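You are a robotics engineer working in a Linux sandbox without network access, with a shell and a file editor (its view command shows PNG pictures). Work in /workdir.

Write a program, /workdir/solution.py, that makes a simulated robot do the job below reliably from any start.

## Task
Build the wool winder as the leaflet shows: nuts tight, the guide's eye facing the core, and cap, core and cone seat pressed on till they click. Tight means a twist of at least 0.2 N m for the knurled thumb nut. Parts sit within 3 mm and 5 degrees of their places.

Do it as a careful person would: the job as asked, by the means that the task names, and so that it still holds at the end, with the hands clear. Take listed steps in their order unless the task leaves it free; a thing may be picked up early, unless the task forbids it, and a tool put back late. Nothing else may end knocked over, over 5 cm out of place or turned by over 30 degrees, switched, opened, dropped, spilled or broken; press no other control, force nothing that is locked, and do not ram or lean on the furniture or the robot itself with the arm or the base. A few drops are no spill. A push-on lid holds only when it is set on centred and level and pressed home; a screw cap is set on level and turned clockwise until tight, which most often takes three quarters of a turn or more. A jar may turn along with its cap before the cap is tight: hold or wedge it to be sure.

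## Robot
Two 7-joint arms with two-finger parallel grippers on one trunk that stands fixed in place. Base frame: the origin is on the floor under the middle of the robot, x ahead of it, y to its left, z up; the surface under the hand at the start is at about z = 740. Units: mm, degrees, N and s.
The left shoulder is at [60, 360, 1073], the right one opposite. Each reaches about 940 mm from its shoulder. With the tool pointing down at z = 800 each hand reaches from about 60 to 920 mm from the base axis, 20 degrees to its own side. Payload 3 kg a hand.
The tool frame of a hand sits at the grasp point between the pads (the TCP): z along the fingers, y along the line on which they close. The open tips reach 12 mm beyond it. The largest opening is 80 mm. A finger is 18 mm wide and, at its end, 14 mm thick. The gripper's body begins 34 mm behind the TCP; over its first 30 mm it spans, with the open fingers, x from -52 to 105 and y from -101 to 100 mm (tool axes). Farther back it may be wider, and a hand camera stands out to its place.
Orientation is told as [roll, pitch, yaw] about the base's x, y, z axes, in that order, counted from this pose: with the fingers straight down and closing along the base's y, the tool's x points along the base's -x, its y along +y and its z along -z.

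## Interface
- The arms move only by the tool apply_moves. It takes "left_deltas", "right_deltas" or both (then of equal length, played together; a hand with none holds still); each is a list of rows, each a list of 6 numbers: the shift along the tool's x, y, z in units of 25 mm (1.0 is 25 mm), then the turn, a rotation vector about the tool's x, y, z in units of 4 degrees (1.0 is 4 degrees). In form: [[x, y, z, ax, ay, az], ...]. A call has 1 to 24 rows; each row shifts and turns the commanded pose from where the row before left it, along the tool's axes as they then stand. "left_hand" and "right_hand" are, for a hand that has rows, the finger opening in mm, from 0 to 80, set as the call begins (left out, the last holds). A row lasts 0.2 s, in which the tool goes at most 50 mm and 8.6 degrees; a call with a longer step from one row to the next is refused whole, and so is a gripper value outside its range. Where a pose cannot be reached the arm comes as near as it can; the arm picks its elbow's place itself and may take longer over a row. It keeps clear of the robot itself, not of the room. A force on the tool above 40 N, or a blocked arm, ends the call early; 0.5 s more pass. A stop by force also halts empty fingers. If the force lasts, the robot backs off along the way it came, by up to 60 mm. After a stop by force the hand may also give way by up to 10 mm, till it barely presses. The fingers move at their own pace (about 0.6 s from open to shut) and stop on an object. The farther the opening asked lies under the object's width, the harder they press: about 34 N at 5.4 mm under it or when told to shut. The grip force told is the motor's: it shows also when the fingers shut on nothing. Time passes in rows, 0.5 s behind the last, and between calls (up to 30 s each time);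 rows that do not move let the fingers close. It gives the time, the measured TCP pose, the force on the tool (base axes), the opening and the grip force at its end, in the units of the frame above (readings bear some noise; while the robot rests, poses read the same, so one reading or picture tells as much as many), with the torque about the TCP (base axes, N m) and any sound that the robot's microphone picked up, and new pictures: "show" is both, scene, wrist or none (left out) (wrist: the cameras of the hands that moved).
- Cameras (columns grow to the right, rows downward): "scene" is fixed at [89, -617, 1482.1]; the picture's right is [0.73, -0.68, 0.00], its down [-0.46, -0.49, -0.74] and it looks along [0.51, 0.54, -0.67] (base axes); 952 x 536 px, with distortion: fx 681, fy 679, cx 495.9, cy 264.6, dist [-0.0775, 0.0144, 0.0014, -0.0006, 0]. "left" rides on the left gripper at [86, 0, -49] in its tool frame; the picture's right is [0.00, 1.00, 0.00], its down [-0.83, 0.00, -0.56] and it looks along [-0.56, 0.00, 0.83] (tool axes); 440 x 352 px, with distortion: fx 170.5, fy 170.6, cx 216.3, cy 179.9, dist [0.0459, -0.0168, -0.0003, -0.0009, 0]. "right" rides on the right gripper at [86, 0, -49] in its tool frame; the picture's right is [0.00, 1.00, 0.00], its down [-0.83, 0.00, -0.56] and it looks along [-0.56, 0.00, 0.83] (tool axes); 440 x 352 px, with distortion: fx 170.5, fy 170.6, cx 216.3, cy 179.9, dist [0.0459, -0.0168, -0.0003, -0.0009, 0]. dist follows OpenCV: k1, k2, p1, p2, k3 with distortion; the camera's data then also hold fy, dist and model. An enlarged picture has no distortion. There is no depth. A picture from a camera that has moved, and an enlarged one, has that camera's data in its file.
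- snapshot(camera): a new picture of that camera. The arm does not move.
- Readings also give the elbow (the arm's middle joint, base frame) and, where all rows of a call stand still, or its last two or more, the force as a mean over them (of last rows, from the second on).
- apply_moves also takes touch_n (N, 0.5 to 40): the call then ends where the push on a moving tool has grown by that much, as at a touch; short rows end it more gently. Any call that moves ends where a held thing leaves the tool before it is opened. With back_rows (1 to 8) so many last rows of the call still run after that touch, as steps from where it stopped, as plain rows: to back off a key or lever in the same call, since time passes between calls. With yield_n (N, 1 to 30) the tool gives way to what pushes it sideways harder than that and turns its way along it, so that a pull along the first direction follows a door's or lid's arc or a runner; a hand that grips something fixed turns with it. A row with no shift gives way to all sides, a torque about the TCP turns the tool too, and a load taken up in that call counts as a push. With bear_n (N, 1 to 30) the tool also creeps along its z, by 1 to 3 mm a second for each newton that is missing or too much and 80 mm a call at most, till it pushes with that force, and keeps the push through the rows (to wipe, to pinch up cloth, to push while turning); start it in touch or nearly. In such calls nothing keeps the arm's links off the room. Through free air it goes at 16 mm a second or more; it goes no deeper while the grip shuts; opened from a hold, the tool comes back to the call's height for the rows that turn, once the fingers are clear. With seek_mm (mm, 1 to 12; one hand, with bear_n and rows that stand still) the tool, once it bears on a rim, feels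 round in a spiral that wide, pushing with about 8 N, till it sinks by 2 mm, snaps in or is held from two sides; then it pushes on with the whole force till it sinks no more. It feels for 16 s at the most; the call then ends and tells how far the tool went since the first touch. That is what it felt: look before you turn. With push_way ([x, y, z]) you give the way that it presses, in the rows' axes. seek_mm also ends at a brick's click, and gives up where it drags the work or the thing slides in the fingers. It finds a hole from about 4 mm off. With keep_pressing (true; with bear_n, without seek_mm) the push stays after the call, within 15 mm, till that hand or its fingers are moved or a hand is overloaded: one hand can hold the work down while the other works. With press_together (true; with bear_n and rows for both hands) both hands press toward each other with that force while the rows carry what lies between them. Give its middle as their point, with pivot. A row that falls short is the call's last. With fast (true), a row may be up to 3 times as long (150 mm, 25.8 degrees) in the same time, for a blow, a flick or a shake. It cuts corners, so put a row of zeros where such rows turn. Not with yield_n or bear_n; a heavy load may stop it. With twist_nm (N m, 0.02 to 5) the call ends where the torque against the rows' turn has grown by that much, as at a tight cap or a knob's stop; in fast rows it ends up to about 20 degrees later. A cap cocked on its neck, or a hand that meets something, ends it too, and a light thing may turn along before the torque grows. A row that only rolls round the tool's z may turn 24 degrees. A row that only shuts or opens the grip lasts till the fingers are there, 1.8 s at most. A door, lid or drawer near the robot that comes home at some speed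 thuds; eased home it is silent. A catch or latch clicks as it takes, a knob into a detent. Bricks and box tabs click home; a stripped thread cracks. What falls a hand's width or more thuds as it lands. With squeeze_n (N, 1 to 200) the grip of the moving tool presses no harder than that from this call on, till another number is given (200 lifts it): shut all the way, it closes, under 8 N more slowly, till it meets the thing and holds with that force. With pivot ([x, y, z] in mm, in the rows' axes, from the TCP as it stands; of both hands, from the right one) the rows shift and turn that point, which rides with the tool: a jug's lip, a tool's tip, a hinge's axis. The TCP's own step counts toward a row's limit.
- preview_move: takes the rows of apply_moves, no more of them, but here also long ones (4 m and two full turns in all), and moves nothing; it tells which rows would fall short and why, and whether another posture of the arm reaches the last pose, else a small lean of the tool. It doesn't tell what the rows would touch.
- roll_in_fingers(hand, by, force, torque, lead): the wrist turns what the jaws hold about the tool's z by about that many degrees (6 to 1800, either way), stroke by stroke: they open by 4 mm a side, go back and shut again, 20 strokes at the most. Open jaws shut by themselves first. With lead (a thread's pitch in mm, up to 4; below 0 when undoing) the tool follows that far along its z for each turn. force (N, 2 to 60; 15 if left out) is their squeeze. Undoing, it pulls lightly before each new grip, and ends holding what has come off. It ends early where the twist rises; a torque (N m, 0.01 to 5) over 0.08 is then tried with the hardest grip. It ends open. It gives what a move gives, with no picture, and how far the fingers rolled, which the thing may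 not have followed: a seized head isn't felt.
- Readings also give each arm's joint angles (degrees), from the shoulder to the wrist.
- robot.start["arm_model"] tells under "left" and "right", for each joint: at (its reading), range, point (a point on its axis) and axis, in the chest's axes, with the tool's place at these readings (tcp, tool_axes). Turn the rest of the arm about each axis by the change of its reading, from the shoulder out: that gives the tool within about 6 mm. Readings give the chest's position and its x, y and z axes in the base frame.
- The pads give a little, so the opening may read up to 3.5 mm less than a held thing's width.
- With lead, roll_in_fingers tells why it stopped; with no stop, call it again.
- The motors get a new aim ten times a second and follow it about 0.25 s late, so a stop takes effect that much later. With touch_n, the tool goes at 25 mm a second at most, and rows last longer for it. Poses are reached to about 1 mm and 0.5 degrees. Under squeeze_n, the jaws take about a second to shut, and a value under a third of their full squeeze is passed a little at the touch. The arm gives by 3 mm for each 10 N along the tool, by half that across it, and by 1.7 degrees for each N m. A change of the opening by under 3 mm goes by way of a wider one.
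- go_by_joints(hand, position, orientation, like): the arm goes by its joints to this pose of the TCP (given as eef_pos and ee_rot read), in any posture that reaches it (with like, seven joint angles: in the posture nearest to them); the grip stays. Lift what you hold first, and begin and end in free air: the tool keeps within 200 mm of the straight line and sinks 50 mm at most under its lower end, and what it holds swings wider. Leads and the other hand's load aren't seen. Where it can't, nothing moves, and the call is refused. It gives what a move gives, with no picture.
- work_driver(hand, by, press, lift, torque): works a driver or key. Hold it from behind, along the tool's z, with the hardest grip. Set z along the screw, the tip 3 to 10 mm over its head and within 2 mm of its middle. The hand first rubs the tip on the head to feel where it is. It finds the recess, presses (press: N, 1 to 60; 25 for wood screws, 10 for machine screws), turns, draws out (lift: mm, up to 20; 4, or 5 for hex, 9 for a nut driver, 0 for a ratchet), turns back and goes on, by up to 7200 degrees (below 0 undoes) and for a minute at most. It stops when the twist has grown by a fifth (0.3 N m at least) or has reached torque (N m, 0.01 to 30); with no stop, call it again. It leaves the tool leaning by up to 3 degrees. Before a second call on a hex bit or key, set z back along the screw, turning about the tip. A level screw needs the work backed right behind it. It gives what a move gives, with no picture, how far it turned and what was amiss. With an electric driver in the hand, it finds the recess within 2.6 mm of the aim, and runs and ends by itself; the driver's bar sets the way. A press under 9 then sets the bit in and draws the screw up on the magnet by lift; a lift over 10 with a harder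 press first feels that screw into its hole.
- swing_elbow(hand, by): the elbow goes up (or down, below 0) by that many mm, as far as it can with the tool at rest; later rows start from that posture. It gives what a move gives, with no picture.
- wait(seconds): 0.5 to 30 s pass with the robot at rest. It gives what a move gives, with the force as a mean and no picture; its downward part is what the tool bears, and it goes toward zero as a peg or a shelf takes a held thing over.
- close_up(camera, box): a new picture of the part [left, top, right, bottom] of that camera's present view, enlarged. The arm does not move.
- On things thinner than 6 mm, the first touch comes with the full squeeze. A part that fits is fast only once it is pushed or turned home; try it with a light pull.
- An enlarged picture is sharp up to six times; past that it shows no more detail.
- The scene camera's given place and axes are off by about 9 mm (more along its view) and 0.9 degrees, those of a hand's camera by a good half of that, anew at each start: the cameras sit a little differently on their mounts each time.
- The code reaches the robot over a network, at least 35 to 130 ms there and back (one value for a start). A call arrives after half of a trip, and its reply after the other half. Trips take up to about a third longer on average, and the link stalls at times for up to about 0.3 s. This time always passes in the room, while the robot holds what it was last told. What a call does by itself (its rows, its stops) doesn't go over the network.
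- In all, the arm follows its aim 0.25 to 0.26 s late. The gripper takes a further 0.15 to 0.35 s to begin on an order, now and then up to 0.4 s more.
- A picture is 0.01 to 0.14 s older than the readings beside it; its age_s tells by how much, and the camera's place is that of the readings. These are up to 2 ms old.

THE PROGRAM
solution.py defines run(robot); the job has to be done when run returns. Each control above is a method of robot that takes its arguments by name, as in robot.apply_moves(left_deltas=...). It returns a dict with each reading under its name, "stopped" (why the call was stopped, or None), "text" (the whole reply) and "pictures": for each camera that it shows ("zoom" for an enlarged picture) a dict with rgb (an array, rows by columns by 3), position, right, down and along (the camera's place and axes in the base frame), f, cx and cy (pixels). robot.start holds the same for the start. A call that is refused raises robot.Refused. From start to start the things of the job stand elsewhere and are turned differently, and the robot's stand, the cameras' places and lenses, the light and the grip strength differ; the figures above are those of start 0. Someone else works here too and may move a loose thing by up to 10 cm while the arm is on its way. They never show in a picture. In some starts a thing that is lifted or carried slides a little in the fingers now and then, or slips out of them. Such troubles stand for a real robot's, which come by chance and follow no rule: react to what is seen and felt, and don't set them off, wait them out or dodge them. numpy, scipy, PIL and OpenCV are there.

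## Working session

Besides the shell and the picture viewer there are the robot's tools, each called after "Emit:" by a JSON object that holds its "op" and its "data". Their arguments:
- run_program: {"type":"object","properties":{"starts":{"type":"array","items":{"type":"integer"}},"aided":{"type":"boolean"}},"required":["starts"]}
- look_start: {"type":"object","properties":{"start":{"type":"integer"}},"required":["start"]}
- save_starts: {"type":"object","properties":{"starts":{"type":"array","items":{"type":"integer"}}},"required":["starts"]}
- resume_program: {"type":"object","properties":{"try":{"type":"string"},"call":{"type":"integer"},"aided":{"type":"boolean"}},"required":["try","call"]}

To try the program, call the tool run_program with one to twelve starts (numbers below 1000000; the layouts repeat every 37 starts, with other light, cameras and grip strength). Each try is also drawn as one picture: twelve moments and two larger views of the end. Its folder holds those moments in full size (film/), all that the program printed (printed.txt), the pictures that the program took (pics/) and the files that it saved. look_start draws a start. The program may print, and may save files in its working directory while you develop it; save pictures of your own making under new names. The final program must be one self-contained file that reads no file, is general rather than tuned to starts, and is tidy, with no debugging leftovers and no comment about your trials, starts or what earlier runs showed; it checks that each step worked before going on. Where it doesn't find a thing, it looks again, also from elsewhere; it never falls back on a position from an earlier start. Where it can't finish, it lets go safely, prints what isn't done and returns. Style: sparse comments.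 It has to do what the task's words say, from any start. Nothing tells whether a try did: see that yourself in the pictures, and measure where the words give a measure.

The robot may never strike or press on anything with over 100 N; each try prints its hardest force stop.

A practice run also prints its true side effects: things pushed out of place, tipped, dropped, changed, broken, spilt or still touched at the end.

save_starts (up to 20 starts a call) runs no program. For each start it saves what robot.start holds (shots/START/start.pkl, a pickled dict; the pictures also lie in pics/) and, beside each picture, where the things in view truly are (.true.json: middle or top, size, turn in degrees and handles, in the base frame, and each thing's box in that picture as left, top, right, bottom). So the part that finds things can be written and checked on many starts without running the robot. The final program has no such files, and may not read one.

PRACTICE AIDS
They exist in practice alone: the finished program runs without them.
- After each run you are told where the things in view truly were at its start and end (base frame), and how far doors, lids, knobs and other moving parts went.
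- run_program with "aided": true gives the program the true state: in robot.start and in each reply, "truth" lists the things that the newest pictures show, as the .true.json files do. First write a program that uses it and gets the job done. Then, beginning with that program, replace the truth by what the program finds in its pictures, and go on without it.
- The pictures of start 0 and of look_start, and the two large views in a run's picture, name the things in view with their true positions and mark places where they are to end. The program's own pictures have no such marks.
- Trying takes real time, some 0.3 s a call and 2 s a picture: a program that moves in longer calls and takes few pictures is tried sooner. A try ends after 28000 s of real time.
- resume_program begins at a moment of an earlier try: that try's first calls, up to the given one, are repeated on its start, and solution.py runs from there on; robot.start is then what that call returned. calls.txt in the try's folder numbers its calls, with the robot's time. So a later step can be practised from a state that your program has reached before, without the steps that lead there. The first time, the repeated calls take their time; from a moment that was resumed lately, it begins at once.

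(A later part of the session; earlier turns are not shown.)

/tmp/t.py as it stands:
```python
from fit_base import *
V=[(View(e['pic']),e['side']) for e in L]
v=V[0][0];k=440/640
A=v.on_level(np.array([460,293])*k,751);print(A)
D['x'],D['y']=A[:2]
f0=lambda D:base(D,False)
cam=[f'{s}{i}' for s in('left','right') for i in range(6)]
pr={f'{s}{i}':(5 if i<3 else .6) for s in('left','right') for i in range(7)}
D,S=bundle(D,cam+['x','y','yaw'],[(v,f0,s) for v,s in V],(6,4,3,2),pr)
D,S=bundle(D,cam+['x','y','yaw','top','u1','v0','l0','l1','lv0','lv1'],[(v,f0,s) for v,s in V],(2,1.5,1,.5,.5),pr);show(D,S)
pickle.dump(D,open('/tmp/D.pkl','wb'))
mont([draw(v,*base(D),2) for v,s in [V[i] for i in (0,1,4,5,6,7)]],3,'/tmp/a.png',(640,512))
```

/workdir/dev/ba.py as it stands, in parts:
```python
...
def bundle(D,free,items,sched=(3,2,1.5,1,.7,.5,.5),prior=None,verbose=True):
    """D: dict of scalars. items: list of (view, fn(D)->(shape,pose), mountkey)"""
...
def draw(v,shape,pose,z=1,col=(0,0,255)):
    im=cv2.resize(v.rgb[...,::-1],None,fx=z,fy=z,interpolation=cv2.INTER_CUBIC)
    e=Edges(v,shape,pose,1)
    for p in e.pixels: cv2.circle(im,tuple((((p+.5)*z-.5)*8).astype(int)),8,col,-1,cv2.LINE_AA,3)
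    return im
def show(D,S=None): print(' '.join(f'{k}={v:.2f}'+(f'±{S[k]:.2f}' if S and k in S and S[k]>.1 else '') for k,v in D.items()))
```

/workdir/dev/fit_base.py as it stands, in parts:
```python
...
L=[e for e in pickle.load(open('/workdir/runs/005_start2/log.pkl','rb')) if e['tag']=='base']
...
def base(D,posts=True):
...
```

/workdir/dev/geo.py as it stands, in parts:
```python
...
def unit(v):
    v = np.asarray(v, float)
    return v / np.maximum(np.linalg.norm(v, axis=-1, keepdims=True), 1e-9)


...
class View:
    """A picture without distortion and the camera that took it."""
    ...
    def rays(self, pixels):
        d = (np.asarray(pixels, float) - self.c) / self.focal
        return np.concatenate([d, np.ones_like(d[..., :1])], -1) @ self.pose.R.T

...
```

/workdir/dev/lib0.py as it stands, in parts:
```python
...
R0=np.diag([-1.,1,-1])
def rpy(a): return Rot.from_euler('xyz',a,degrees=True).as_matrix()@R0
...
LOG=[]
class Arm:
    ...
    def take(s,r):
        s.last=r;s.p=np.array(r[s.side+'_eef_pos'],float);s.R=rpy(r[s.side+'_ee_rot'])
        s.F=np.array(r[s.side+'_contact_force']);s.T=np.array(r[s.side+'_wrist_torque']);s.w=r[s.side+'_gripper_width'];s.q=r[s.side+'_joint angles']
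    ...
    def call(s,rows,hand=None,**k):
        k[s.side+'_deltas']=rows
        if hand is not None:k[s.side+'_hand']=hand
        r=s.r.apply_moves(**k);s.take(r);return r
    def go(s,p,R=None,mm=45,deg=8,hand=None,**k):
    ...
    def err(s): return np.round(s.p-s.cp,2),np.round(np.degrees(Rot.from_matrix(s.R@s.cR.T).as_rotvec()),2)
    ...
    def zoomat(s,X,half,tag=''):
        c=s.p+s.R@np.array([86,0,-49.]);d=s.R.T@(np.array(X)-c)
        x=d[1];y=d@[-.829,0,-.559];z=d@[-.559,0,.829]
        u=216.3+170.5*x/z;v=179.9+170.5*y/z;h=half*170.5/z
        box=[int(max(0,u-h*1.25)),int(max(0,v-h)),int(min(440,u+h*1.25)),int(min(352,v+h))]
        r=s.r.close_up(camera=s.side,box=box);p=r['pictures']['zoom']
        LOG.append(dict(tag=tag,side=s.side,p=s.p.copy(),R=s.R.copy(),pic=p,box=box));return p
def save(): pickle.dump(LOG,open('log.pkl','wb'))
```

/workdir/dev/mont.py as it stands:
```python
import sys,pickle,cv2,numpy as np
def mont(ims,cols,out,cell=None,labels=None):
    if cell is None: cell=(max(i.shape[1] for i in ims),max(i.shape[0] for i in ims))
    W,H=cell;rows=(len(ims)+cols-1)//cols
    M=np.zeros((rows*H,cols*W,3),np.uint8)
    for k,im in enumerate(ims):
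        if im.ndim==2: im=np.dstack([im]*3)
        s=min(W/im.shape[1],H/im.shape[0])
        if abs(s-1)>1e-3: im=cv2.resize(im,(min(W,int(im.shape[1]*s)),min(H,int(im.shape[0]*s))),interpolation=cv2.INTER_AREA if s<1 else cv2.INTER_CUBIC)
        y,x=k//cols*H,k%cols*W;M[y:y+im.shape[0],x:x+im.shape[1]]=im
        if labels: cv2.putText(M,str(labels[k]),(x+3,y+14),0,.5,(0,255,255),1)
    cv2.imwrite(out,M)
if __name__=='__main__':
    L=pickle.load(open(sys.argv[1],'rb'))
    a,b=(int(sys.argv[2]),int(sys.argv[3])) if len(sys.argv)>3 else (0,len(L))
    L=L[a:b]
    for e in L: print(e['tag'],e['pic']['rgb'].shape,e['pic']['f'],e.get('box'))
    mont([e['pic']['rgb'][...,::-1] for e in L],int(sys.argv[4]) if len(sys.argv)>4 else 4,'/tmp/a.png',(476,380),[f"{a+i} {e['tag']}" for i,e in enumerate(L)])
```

View /tmp/a.png

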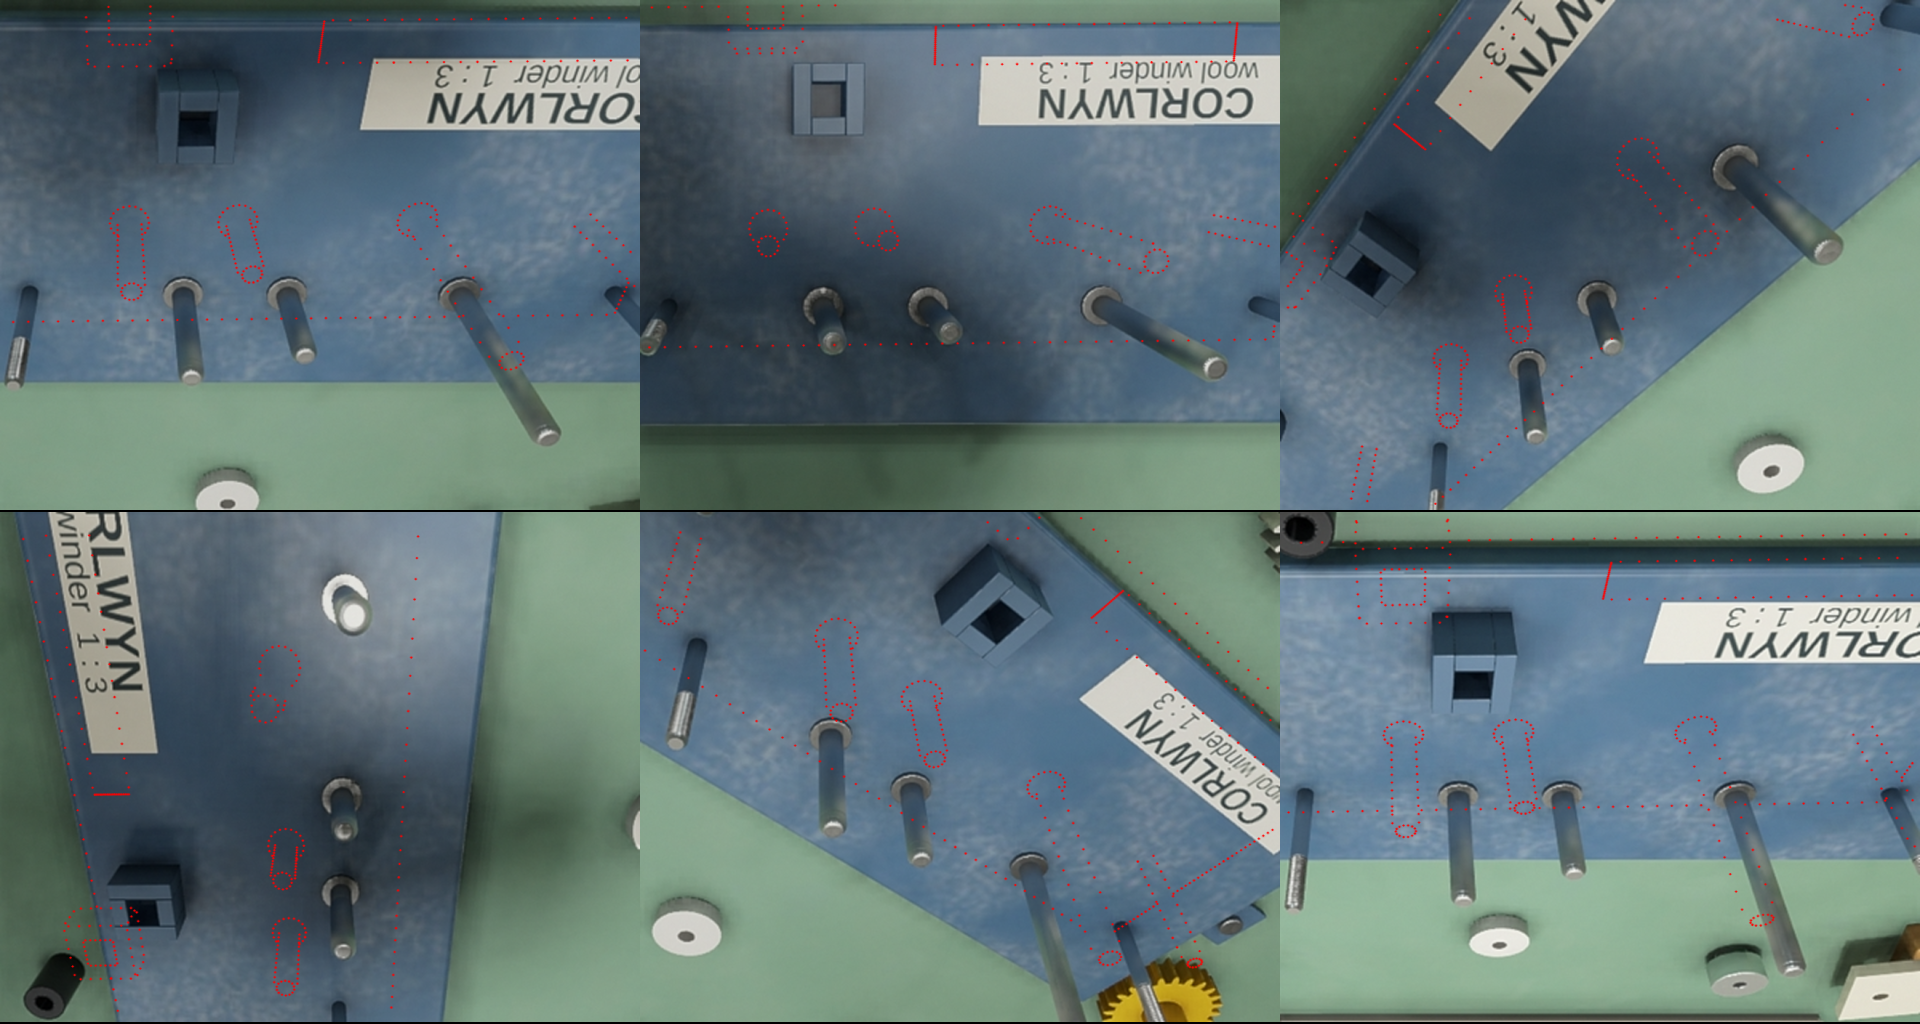

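```bash
cd /workdir/dev; echo $PYTHONPATH; cp /tmp/t.py t.py; python3 t.py
```

```text
[684.2  205.73 751.  ]
6 n 3245 wrms px 3.504 inl 0.44
4 n 3371 wrms px 1.908 inl 0.53
3 n 3376 wrms px 1.386 inl 0.54
2 n 3361 wrms px 0.975 inl 0.51
2 n 3360 wrms px 0.746 inl 0.66
1.5 n 3312 wrms px 0.492 inl 0.75
1 n 3253 wrms px 0.381 inl 0.7
0.5 n 3240 wrms px 0.284 inl 0.58
0.5 n 3239 wrms px 0.279 inl 0.58
x=676.35±0.26 y=207.53±0.72 yaw=-90.01 z=740.00 top=11.94±0.15 u0=-82.00 u1=254.41±1.02 v0=-89.13±0.39 v1=42.00 l0=-53.80±0.43 l1=50.11±0.50 lv0=-78.31±0.36 lv1=-59.90±0.39 s1=-55.00 B=60.30 C=96.60 s2=151.00 peg=230.00 tu=185.00 tv=-66.00 ku=96.60 kv=-70.00 kw=11.50 ki=5.50 kh=25.00 hs=58.00 hA=82.00 hB=42.00 hC=50.00 hp=24.00 ht=75.00 rs=3.00 ra=4.00 rp=5.00 rb=11.50 hb=20.00 rw=6.50 hw=11.00 rt=2.30 rat=3.00 rpt=4.00 left0=5.94±0.34 left1=-6.56±0.28 left2=6.18±0.79 left3=0.20 left4=-0.17 left5=0.00 left6=0.00 right0=1.62±0.40 right1=1.28±0.30 right2=-3.46±0.71 right3=-0.19 right4=-0.06 right5=0.61 right6=0.00
```

View /tmp/a.png

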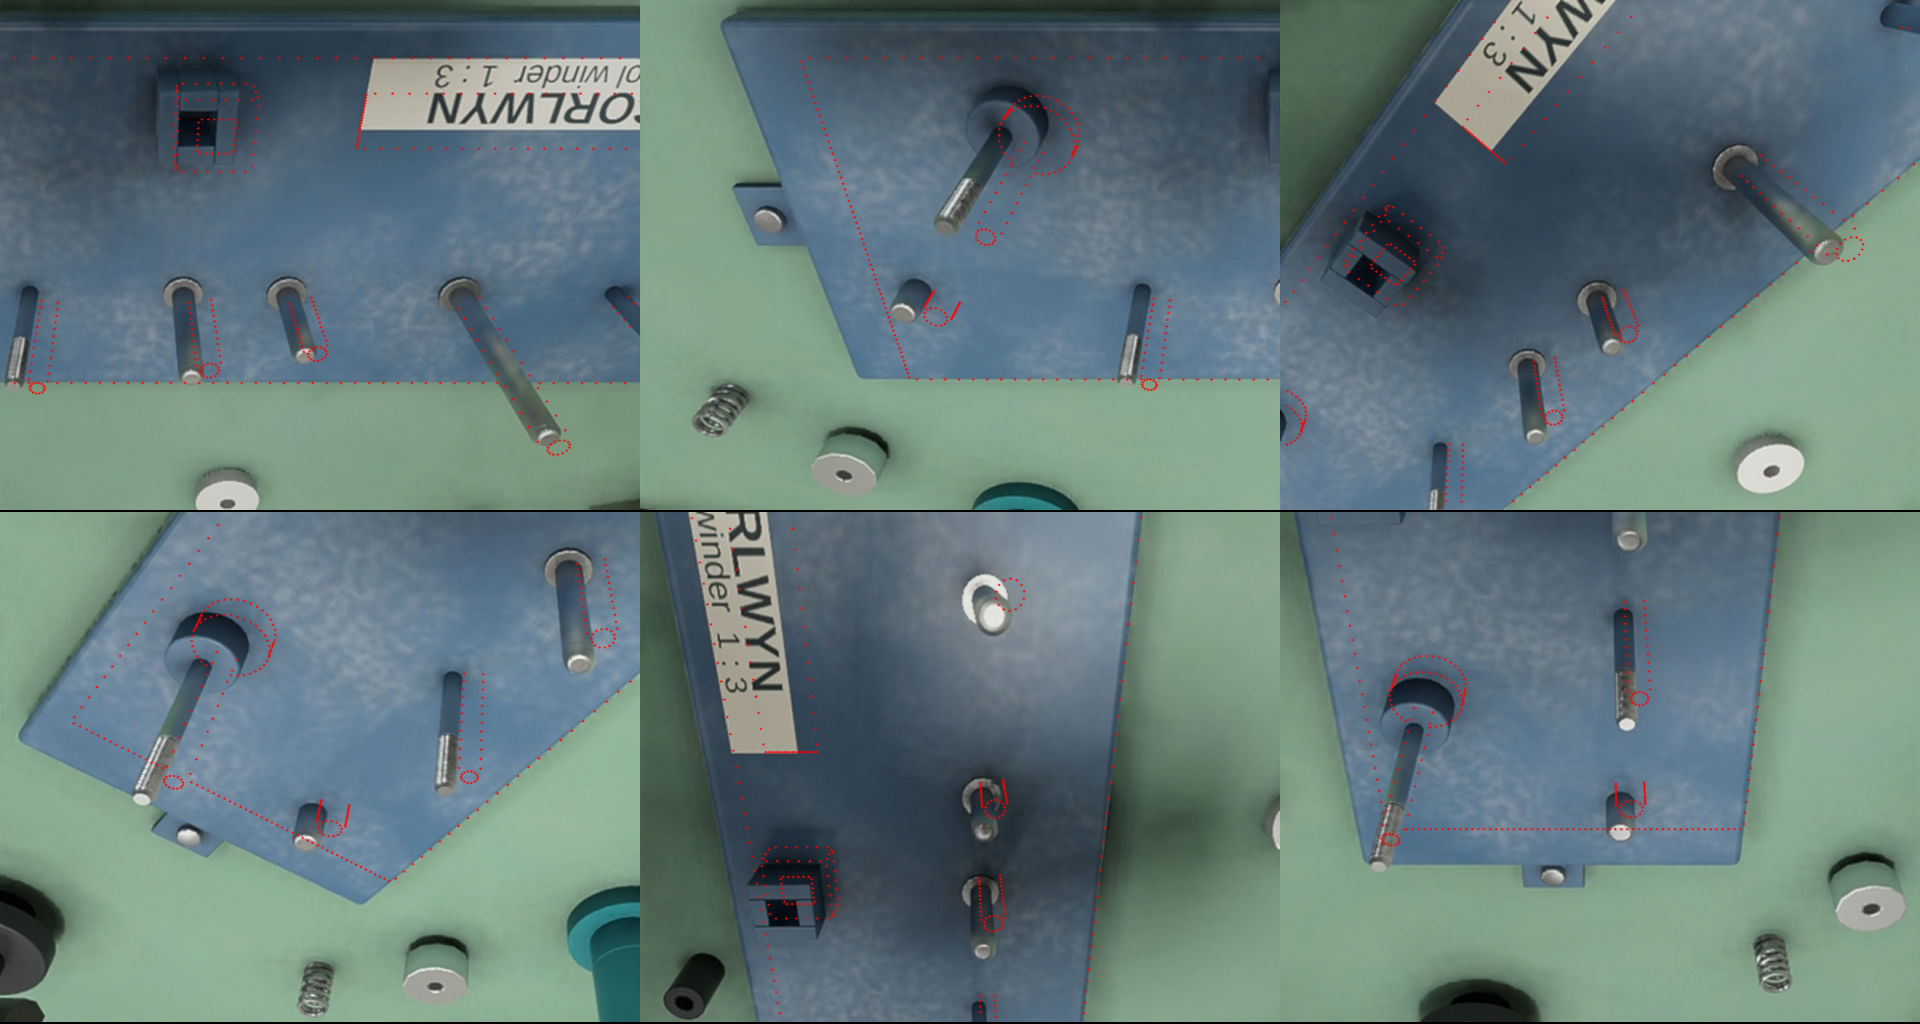

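```bash
cd /workdir/dev; cat > t.py <<'EOF'
from fit_base import *
D=pickle.load(open('/tmp/D.pkl','rb'))
V=[(View(e['pic'],np.array([D[f"{e['side']}{i}"] for i in range(7)])),e['side']) for e in L]
idx=(0,1,4,5,6,7)
def tri(pts):
    A=np.zeros((3,3));b=np.zeros(3)
    for x,y in pts:
        v=V[idx[int(y//512*3+x//640)]][0];d=unit(v.rays(np.array([x%640,y%512])*440/640));M=np.eye(3)-np.outer(d,d);A+=M;b+=M@v.pose.p
    return np.linalg.solve(A,b)
P=dict(Aw=[(460,294),(1735,167),(985,599)],At=[(547,437),(1827,250),(993,616)],Bt=[(305,355),(1611,346),(984,831)],Ct=[(191,377),(1536,436),(579,663),(983,950)],s2=[(14,382),(1127,380),(445,789),(1627,724)],
 peg=[(904,312),(305,841),(1620,831)],ten=[(944,227),(142,798),(1378,865)],lab1=[(374,59),(1435,102),(731,752)],lab2=[(361,129),(1490,150),(797,752)],c1=[(861,377),(362,903),(1739,863)],c2=[(722,25),(20,736),(1365,863)],sock=[(197,129),(1364,275),(783,912)],boss=[(1005,135),(203,665),(1416,725)])
W={k:tri(p) for k,p in P.items()}
for k,p in W.items():d=p-W['Aw'];print(k,p,np.array([-d[1],d[0],p[2]-740]))
EOF
python3 t.py
```

```text
Aw [673.28 204.08 753.57] [-0.    0.   13.57]
At [673.04 203.72 821.25] [ 0.36 -0.25 81.25]
Bt [672.94 141.92 786.57] [62.17 -0.35 46.57]
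Ct [673.18 104.74 796.6 ] [99.34 -0.11 56.6 ]
s2 [673.04  49.87 799.59] [154.21  -0.25  59.59]
peg [672.89 -32.01 765.38] [236.09  -0.39  25.38]
ten [606.58  14.   816.4 ] [190.08 -66.71  76.4 ]
lab1 [587.18 157.64 752.86] [ 46.44 -86.1   12.86]
lab2 [609.57 157.6  752.72] [ 46.49 -63.72  12.72]
c1 [718.58 -67.02 749.89] [271.11  45.3    9.89]
c2 [577.22 -66.19 750.6 ] [270.28 -96.06  10.6 ]
sock [601.23 104.61 770.27] [ 99.48 -72.06  30.27]
boss [607.01  14.36 763.36] [189.72 -66.28  23.36]
```

```bash
cd /workdir/dev; cat > t.py <<'EOF'
from fit_base import *
D=pickle.load(open('/tmp/D.pkl','rb'))
V=[(View(e['pic']),e['side']) for e in L]
D.update(x=673.1,y=204,top=12.5,u0=-84,u1=270,v0=-96,v1=44,l0=-59,l1=46.5,lv0=-86,lv1=-63.7,s1=-56,B=62,C=99.3,s2=154.3,peg=236,tu=190,tv=-66.5,ku=99.4,kv=-72,kh=30,hs=59.6,hA=81.3,hB=46.6,hC=56.6,hp=25.4,ht=76.4,hb=23.4,hw=13.6)
cam=[f'{s}{i}' for s in('left','right') for i in range(6)]
pr={f'{s}{i}':(5 if i<3 else .6) for s in('left','right') for i in range(7)}
it=[(v,base,s) for v,s in V]
D,S=bundle(D,cam+['x','y','yaw'],it,(2,1.5,1),pr)
free=[k for k in D if k not in('z','left6','right6')]
D,S=bundle(D,free,it,(1.5,1,.7,.5,.4,.4),pr);show(D,S)
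pickle.dump(D,open('/tmp/D2.pkl','wb'))
mont([draw(v,*base(D),2) for v,s in [V[i] for i in (0,1,4,14,15,22)]],3,'/tmp/a.png',(640,512))
D,S=bundle(dict(D),free+['left6','right6'],it,(.5,.4,.4),pr);show(D,S)
EOF
python3 t.py
```

```text
2 n 9021 wrms px 0.755 inl 0.74
1.5 n 9053 wrms px 0.635 inl 0.68
1 n 9058 wrms px 0.497 inl 0.59
1.5 n 9067 wrms px 0.445 inl 0.82
1 n 9007 wrms px 0.364 inl 0.75
0.7 n 9004 wrms px 0.311 inl 0.66
0.5 n 9002 wrms px 0.282 inl 0.6
0.4 n 9002 wrms px 0.28 inl 0.6
0.4 n 9002 wrms px 0.28 inl 0.6
x=673.72 y=202.80±0.12 yaw=-90.37 z=740.00 top=12.24 u0=-85.32±0.19 u1=268.75±0.22 v0=-95.89 v1=44.79 l0=-59.48±0.78 l1=46.10 lv0=-85.40 lv1=-62.81 s1=-55.42±0.11 B=61.41 C=98.36 s2=152.85±0.13 peg=234.18±0.20 tu=188.35±0.16 tv=-66.04 ku=98.33 kv=-71.14 kw=11.04 ki=5.41 kh=30.29 hs=60.17 hA=81.05±0.12 hB=46.49±0.12 hC=56.54±0.12 hp=25.86±0.12 ht=76.27±0.11 rs=2.99 ra=4.00 rp=5.08 rb=10.99 hb=24.19±0.10 rw=6.92 hw=14.26 rt=1.85 rat=2.96 rpt=3.80 left0=6.67±0.10 left1=-7.56±0.10 left2=8.18±0.22 left3=-0.03 left4=-0.34 left5=0.30 left6=0.00 right0=2.87±0.14 right1=0.28±0.12 right2=-2.22±0.22 right3=-0.32 right4=-0.28 right5=0.92 right6=0.00
0.5 n 9002 wrms px 0.276 inl 0.61
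0.4 n 9000 wrms px 0.275 inl 0.61
0.4 n 9000 wrms px 0.275 inl 0.61
x=673.64 y=203.01±0.12 yaw=-90.33 z=740.00 top=12.29 u0=-85.50±0.20 u1=269.11±0.22 v0=-96.00 v1=44.82 l0=-59.79±0.76 l1=46.19 lv0=-85.54 lv1=-62.92 s1=-55.56±0.11 B=61.49 C=98.50 s2=153.08±0.13 peg=234.51±0.20 tu=188.60±0.16 tv=-66.13 ku=98.49 kv=-71.24 kw=11.07 ki=5.42 kh=30.32 hs=60.23 hA=81.03±0.12 hB=46.50±0.13 hC=56.58±0.12 hp=25.91±0.12 ht=76.32±0.11 rs=2.99 ra=4.01 rp=5.08 rb=11.00 hb=24.23±0.10 rw=6.94 hw=14.26 rt=1.85 rat=2.94 rpt=3.81 left0=6.53±0.10 left1=-7.38±0.10 left2=9.22±0.29 left3=0.03 left4=-0.31 left5=0.27 left6=-0.59±0.10 right0=2.68±0.14 right1=0.22±0.13 right2=-2.88±0.42 right3=-0.34 right4=-0.24 right5=0.88 right6=0.12±0.14
```

View /tmp/a.png

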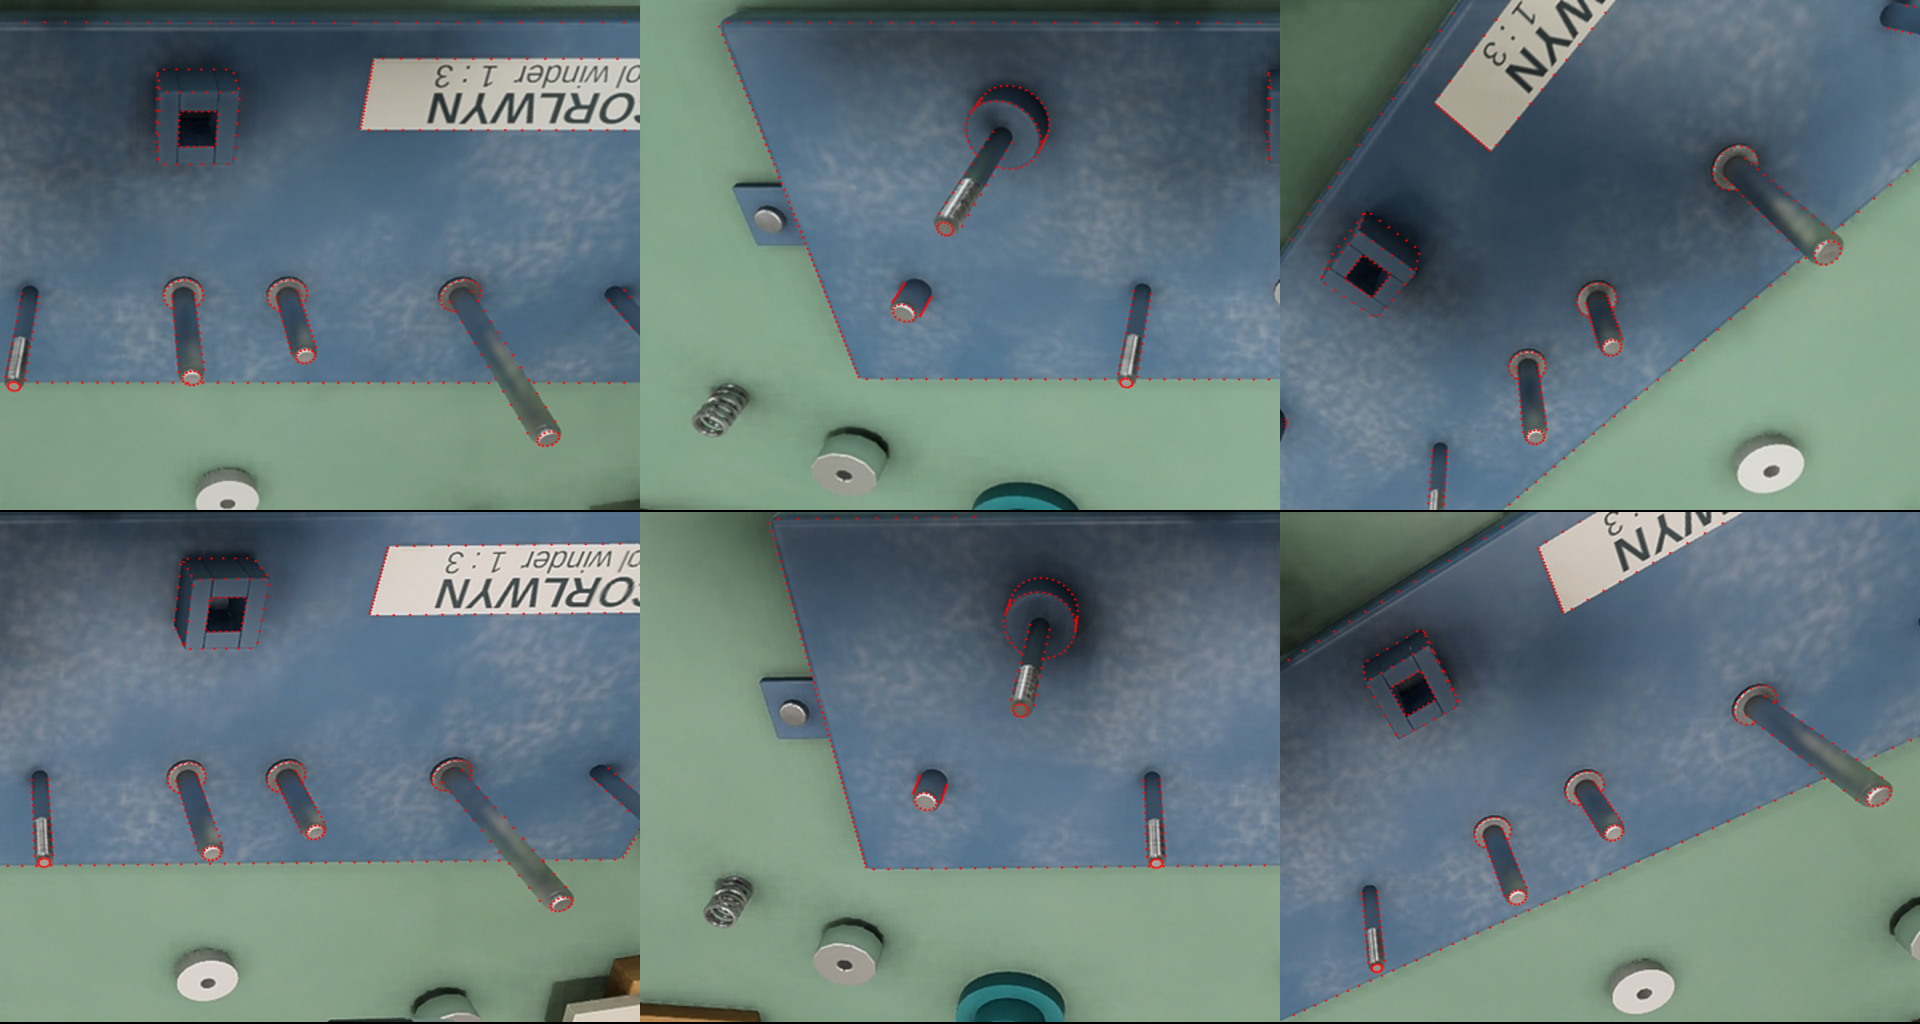

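```bash
cd /workdir/dev; cat > t.py <<'EOF'
from fit_base import *
D=pickle.load(open('/tmp/D2.pkl','rb'))
V=[(View(e['pic']),e['side']) for e in L]
for n,(v,s) in enumerate(V):
    E=dict(D)
    fr=[f'{s}{i}' for i in range(3)]
    E,S=bundle(E,fr,[(v,base,s)],(1,.7,.5,.4),verbose=False)
    d=np.array([E[k]-D[k] for k in fr])
    e=L[n];off=e['R'].T@(v.given.p-e['p'])
    print(n,s,d,'world',v.given.R@d,'cam-tool',off,e['pic']['age_s'])
EOF
python3 t.py
```

```text
0 left [ 0.17  0.13 -0.04] world [0.09 0.17 0.11] cam-tool [ 85.59   0.02 -49.15] 0.019
1 left [0.18 0.13 0.02] world [0.12 0.18 0.05] cam-tool [ 85.79   0.22 -49.15] 0.03
2 left [ 0.01  0.09 -0.26] world [0.05 0.01 0.27] cam-tool [ 85.64   0.18 -49.45] 0.03
3 left [-0.22 -0.18  0.62] world [-0.06 -0.21 -0.64] cam-tool [ 85.55   0.08 -49.49] 0.041
4 left [-0.14  0.19 -0.05] world [-0.02 -0.19  0.15] cam-tool [ 86.39   0.69 -49.3 ] 0.036
5 left [-0.05  0.05 -0.22] world [-0.09  0.03  0.22] cam-tool [ 86.02   0.51 -49.3 ] 0.047
6 left [ 0.06 -0.12  0.16] world [ 0.06  0.02 -0.2 ] cam-tool [ 86.05   0.06 -49.26] 0.042
7 left [-0.04  0.11  0.12] world [-0.04 -0.15 -0.05] cam-tool [ 86.16  -0.04 -49.35] 0.019
8 left [ 0.03 -0.11  0.05] world [-0.07 -0.02 -0.1 ] cam-tool [ 86.13   0.02 -49.35] 0.023
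9 left [-0.08 -0.09  0.35] world [ 0.15  0.02 -0.34] cam-tool [ 85.94   0.25 -49.25] 0.044
10 left [-0.   -0.28  0.07] world [-0.12 -0.   -0.27] cam-tool [ 85.47   0.27 -49.3 ] 0.029
11 left [ 0.11  0.01 -0.84] world [-0.64  0.11  0.54] cam-tool [ 85.24   0.07 -49.34] 0.039
12 left [-0.1   0.12 -0.67] world [-0.11 -0.03  0.68] cam-tool [ 86.04   0.74 -48.76] 0.035
13 left [-0.16 -0.29 -0.32] world [-0.38  0.12  0.23] cam-tool [ 86.39   0.54 -49.07] 0.045
14 right [-0.05  0.08 -0.05] world [ 0.03 -0.05  0.09] cam-tool [ 85.5  -0.3 -48.2] 0.03
15 right [-0.08 -0.06  0.21] world [ 0.07 -0.08 -0.21] cam-tool [ 85.6  -0.4 -48.1] 0.05
16 right [ 0.19  0.03 -0.21] world [-0.02  0.19  0.22] cam-tool [ 86.24  -0.59 -49.15] 0.024
17 right [ 0.13 -0.07  0.25] world [-0.02  0.13 -0.26] cam-tool [ 86.14  -0.59 -49.18] 0.035
18 right [-0.14  0.08  0.16] world [ 0.21  0.03 -0.08] cam-tool [ 86.75  -0.31 -48.68] 0.045
19 right [-0.13  0.05  0.45] world [ 0.29  0.14 -0.34] cam-tool [ 86.67  -0.24 -48.78] 0.022
20 right [ 0.05 -0.09  0.04] world [-0.04 -0.06 -0.08] cam-tool [ 86.67   0.28 -48.25] 0.05
21 right [ 0.08 -0.22  0.17] world [-0.07 -0.11 -0.26] cam-tool [ 86.47   0.48 -48.27] 0.027
22 right [-0.04 -0.07 -0.14] world [-0.14  0.04  0.07] cam-tool [ 85.72  -0.66 -48.77] 0.044
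23 right [-0.    0.03 -0.44] world [-0.2   0.11  0.37] cam-tool [ 85.61  -0.83 -48.87] 0.044
24 right [ 0.3  -0.09  0.56] world [ 0.39  0.3  -0.41] cam-tool [ 86.46  -0.16 -48.8 ] 0.038
25 right [ 0.33  0.29 -0.62] world [-0.31  0.33  0.61] cam-tool [ 86.33  -0.16 -48.86] 0.049
```

```bash
cd /workdir; cat >> dev/lib0.py <<'EOF'
def camgo(A,X,yaw,elev,dist):
    R=Rot.from_euler('z',yaw,degrees=True).as_matrix()@rpy([0,34-elev,0])
    al=R@np.array([-.559,0,.829]);c=np.array(X)-al*dist
    r=A.go(c-R@np.array([86,0,-49.]),R,mm=45)
    if 'out of reach' in r['text']: print('short',A.err());A.cp=A.p.copy();A.cR=A.R.copy()
    return r
EOF
cat dev/lib0.py > solution.py; cat >> solution.py <<'EOF'
def run(robot):
    L=Arm(robot,'left');Rr=Arm(robot,'right')
    Rr.go([450,-400,1000])
    def tour(A,items):
        for n,X,half,views in items:
            for yaw,el,d in views:
                r=camgo(A,X,yaw,el,d)
                p0=A.p.copy();A.r.wait(seconds=.5);A.take(A.r.wait(seconds=.5))
                pic=A.zoomat(X,half,n)
                print(n,r['stopped'],A.p-p0,np.round(A.R.T@(pic['position']-A.p),2))
    s=1
    V=lambda s,d=0:[(0,20,200+d),(-50*s,40,200+d),(-10*s,62,260+d)]
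    tour(L,[('white',[506,175,760],55,V(1)),('yellow',[699,319,750],40,V(1)),('orange',[720,602,762],40,V(-1)),('spacer',[473,549,752],28,V(1)),('nut',[606,333,748],28,V(1)),
       ('cover',[785,480,757],85,[(0,20,220),(-40,45,240)]),('cover',[815,360,757],85,[(0,25,220),(40,45,240)]),('cover',[800,417,757],140,[(0,60,330)])])
    L.go([450,400,1000],R0)
    tour(Rr,[('cone',[495,-205,760],55,V(-1)),('cap',[532,-39,748],28,V(-1)),('platter',[612,-175,760],45,V(-1)),('disc',[639,-269,744],28,V(-1)),('spring',[735,-126,749],26,V(-1)),
       ('core',[817,-17,781],62,[(20,30,260),(50,45,260),(20,62,300)]),('crank',[720,-348,762],58,V(-1)+[(100,55,260),(-60,55,260)]),('guide',[828,-288,805],80,[(0,35,260),(60,50,280),(-50,50,280),(0,62,330)]),('rack',[835,-230,750],90,[(0,35,260),(-40,50,280)])])
    Rr.go([450,-400,1000],R0)
    for w in(60,40,20,8):
        Rr.call([[0]*6]*5,hand=w);Rr.zoomat(Rr.p+[0,w/2+3,0],26,f'f{w}');LOG[-1]['w']=Rr.w;Rr.zoomat(Rr.p-[0,w/2+3,0],26,f'f{w}');LOG[-1]['w']=Rr.w
    # the right gripper as the left camera sees it
    Rr.call([[0]*6]*5,hand=40);Rr.go([520,-40,900],R0)
    L.go([450,400,1000],R0);camgo(L,[520,-40,950],-90,80,330);L.zoomat([520,-40,950],110,'grip');LOG[-1]['other']=(Rr.p,Rr.R);L.zoomat([520,-40,910],40,'grip');LOG[-1]['other']=(Rr.p,Rr.R)
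    Rr.go([520,-40,900],rpy([0,0,90]));L.zoomat([520,-40,950],110,'grip');LOG[-1]['other']=(Rr.p,Rr.R);L.zoomat([520,-40,910],40,'grip');LOG[-1]['other']=(Rr.p,Rr.R)
    save()
EOF
```

```text
(no output)
```

Emit:
{"op": "run_program", "data": {"starts": [2]}}

```text
start 2: the program ran to its end; ended at 260 s after 220 calls; force stops 0; side effects: none; picture: runs/006_start2/film.png
truly, at the start (base frame, mm): large white gear middle [506.0, 175.0, 762.0], turned 125.0 degrees; yellow gear middle [699.0, 319.0, 751.0], turned 84.0 degrees; small orange gear middle [720.0, 602.0, 762.0], turned 77.0 degrees; black spacer middle [556.0, 61.0, 752.0], turned -111.0 degrees; black spacer middle [473.0, 549.0, 752.0], turned -69.0 degrees; gear cover middle [800.0, 417.0, 757.0], turned -76.0 degrees; red crank middle [720.0, -348.0, 764.0], turned 21.0 degrees; black platter middle [612.0, -175.0, 760.0], turned -10.0 degrees; yarn guide middle [828.0, -288.0, 807.0], turned -7.0 degrees; white tension disc middle [639.0, -269.0, 744.0], turned 96.0 degrees; white tension disc middle [792.0, 129.0, 744.0], turned 78.0 degrees; tension spring middle [735.0, -126.0, 749.0], turned 154.0 degrees; black axle cap middle [532.0, -39.0, 748.0], turned -46.0 degrees; teal core middle [817.0, -17.0, 781.0], turned -92.0 degrees; knurled thumb nut middle [606.0, 333.0, 748.0], turned -142.0 degrees; knurled thumb nut middle [767.0, -83.0, 748.0], turned 155.0 degrees
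truly, at the end (base frame, mm): large white gear middle [506.0, 175.0, 762.0], turned 125.0 degrees; yellow gear middle [699.0, 319.0, 751.0], turned 84.0 degrees; small orange gear middle [720.0, 602.0, 762.0], turned 77.0 degrees; black spacer middle [556.0, 61.0, 752.0], turned -111.0 degrees; black spacer middle [473.0, 549.0, 752.0], turned -69.0 degrees; gear cover middle [800.0, 417.0, 757.0], turned -76.0 degrees; red crank middle [720.0, -348.0, 764.0], turned 21.0 degrees; black platter middle [612.0, -175.0, 760.0], turned -10.0 degrees; yarn guide middle [828.0, -288.0, 807.0], turned -7.0 degrees; white tension disc middle [639.0, -269.0, 744.0], turned 96.0 degrees; white tension disc middle [792.0, 129.0, 744.0], turned 78.0 degrees; tension spring middle [735.0, -126.0, 749.0], turned 154.0 degrees; black axle cap middle [532.0, -39.0, 748.0], turned -46.0 degrees; teal core middle [817.0, -17.0, 781.0], turned -92.0 degrees; knurled thumb nut middle [606.0, 333.0, 748.0], turned -142.0 degrees; knurled thumb nut middle [767.0, -83.0, 748.0], turned 155.0 degrees
white None [ 0.1  0.4 -0.4] [ 85.65   0.16 -49.39]
white None [-0.3 -0.3  0.2] [ 85.76   0.41 -49.38]
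white None [ 0.3 -0.2 -0.5] [ 85.31   0.37 -49.18]
yellow None [-0.1 -0.1  0. ] [ 85.55   0.18 -49.7 ]
yellow None [0.1 0.4 0.1] [ 85.46   0.23 -49.49]
yellow None [ 0.5  0.4 -0.1] [ 85.56   0.15 -49.09]
orange None [-0.2  0.5 -0.2] [ 85.61   0.31 -49.87]
orange None [ 0.3 -0.6  0.3] [ 85.74   0.16 -49.09]
orange None [-0.2  0.5  0.3] [ 85.47   0.13 -48.93]
spacer None [ 0.4  0.1 -0.3] [ 85.56   0.26 -49.68]
spacer None [0.  0.  0.1] [ 85.93   0.5  -49.09]
spacer None [-0.2  0.3  0. ] [ 85.42   0.22 -49.04]
nut None [0.2 0.8 0.1] [ 86.01  -0.   -49.49]
nut None [0.1 0.1 0.1] [ 85.51   0.42 -49.15]
nut None [ 0.5 -0.1 -0.2] [ 85.24   0.15 -49.18]
cover None [0.  0.  0.1] [ 8.580e+01  7.000e-02 -4.956e+01]
cover None [ 0.  -0.1  0.1] [ 85.87   0.44 -49.53]
cover None [ 0.1 -0.1  0.1] [ 85.64  -0.13 -49.65]
cover None [0.  0.  0.1] [ 8.544e+01 -5.000e-02 -4.933e+01]
cover None [ 0.1  0.3 -0.6] [ 8.514e+01  6.000e-02 -4.905e+01]
cone None [-0.2  0.   0. ] [ 86.02  -0.25 -48.63]
cone None [0.1 0.2 0.2] [ 86.4   -0.16 -49.1 ]
cone None [0. 0. 0.] [ 86.07  -0.41 -48.69]
cap None [0.1 0.  0.1] [ 86.13  -0.48 -48.58]
cap None [ 0.  -0.1  0.1] [ 86.53  -0.13 -48.65]
cap None [-0.3  0.   0.3] [ 86.39  -0.63 -48.74]
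platter None [ 0.1 -0.1  0. ] [ 86.24  -0.83 -48.84]
platter None [-0.1  0.  -0.3] [ 86.51  -0.39 -48.81]
platter None [-0.1  0.3 -0.3] [ 86.21  -0.36 -48.75]
disc None [0.  0.1 0.1] [ 86.12  -0.39 -48.61]
disc None [ 0.   0.1 -0.2] [ 86.67  -0.32 -49.07]
disc None [ 0.4 -0.1 -0.5] [ 86.47  -0.78 -48.78]
spring None [0.1 0.1 0.2] [ 85.8   -0.5  -48.74]
spring None [ 0.2 -0.3  0.1] [ 86.27  -0.12 -48.63]
spring None [ 0.2  0.1 -0.2] [ 86.15  -0.67 -48.79]
core None [-0.2  1.2  0.3] [ 86.3   -0.31 -48.55]
core None [0.1 0.4 0.1] [ 86.47  -0.45 -48.83]
core None [0.5 0.3 0.1] [ 86.32  -0.53 -48.98]
crank None [0.1 0.2 0.2] [ 85.78  -0.51 -48.64]
crank None [0.1 0.3 0. ] [ 86.68  -0.16 -48.85]
crank None [0.4 0.2 0.1] [ 86.39  -0.73 -48.8 ]
crank None [0. 0. 0.] [ 86.79   0.22 -48.83]
crank None [0.1 0.5 0. ] [ 85.65  -0.66 -48.56]
guide None [ 0.1  0.2 -0.1] [ 86.08  -0.57 -48.76]
guide None [0.1 0.2 0.1] [ 86.68   0.1  -48.65]
guide None [-0.1  0.1 -0.1] [ 85.83  -0.38 -48.57]
guide None [ 0.3 -0.1  0.3] [ 86.36  -0.85 -48.89]
rack None [ 0.2 -0.5 -0.1] [ 86.    -0.57 -48.51]
rack None [0.  0.2 0.2] [ 85.68  -0.27 -48.46]
```

```bash
cd /workdir; cat > dev/t.py <<'EOF'
import pickle
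from mont import *
L=pickle.load(open('/workdir/runs/006_start2/log.pkl','rb'))
print(len(L))
idx=[2,5,8,11,14,19,22,25,28,31,34,37,39,40,41,42,43,44,45,46,47,48,53,54,57,58,59,60]
mont([L[i]['pic']['rgb'][...,::-1] for i in idx],6,'/tmp/a.png',(330,264),[f"{i} {L[i]['tag']}" for i in idx])
EOF
cd dev; python3 t.py
```

```text
61
```

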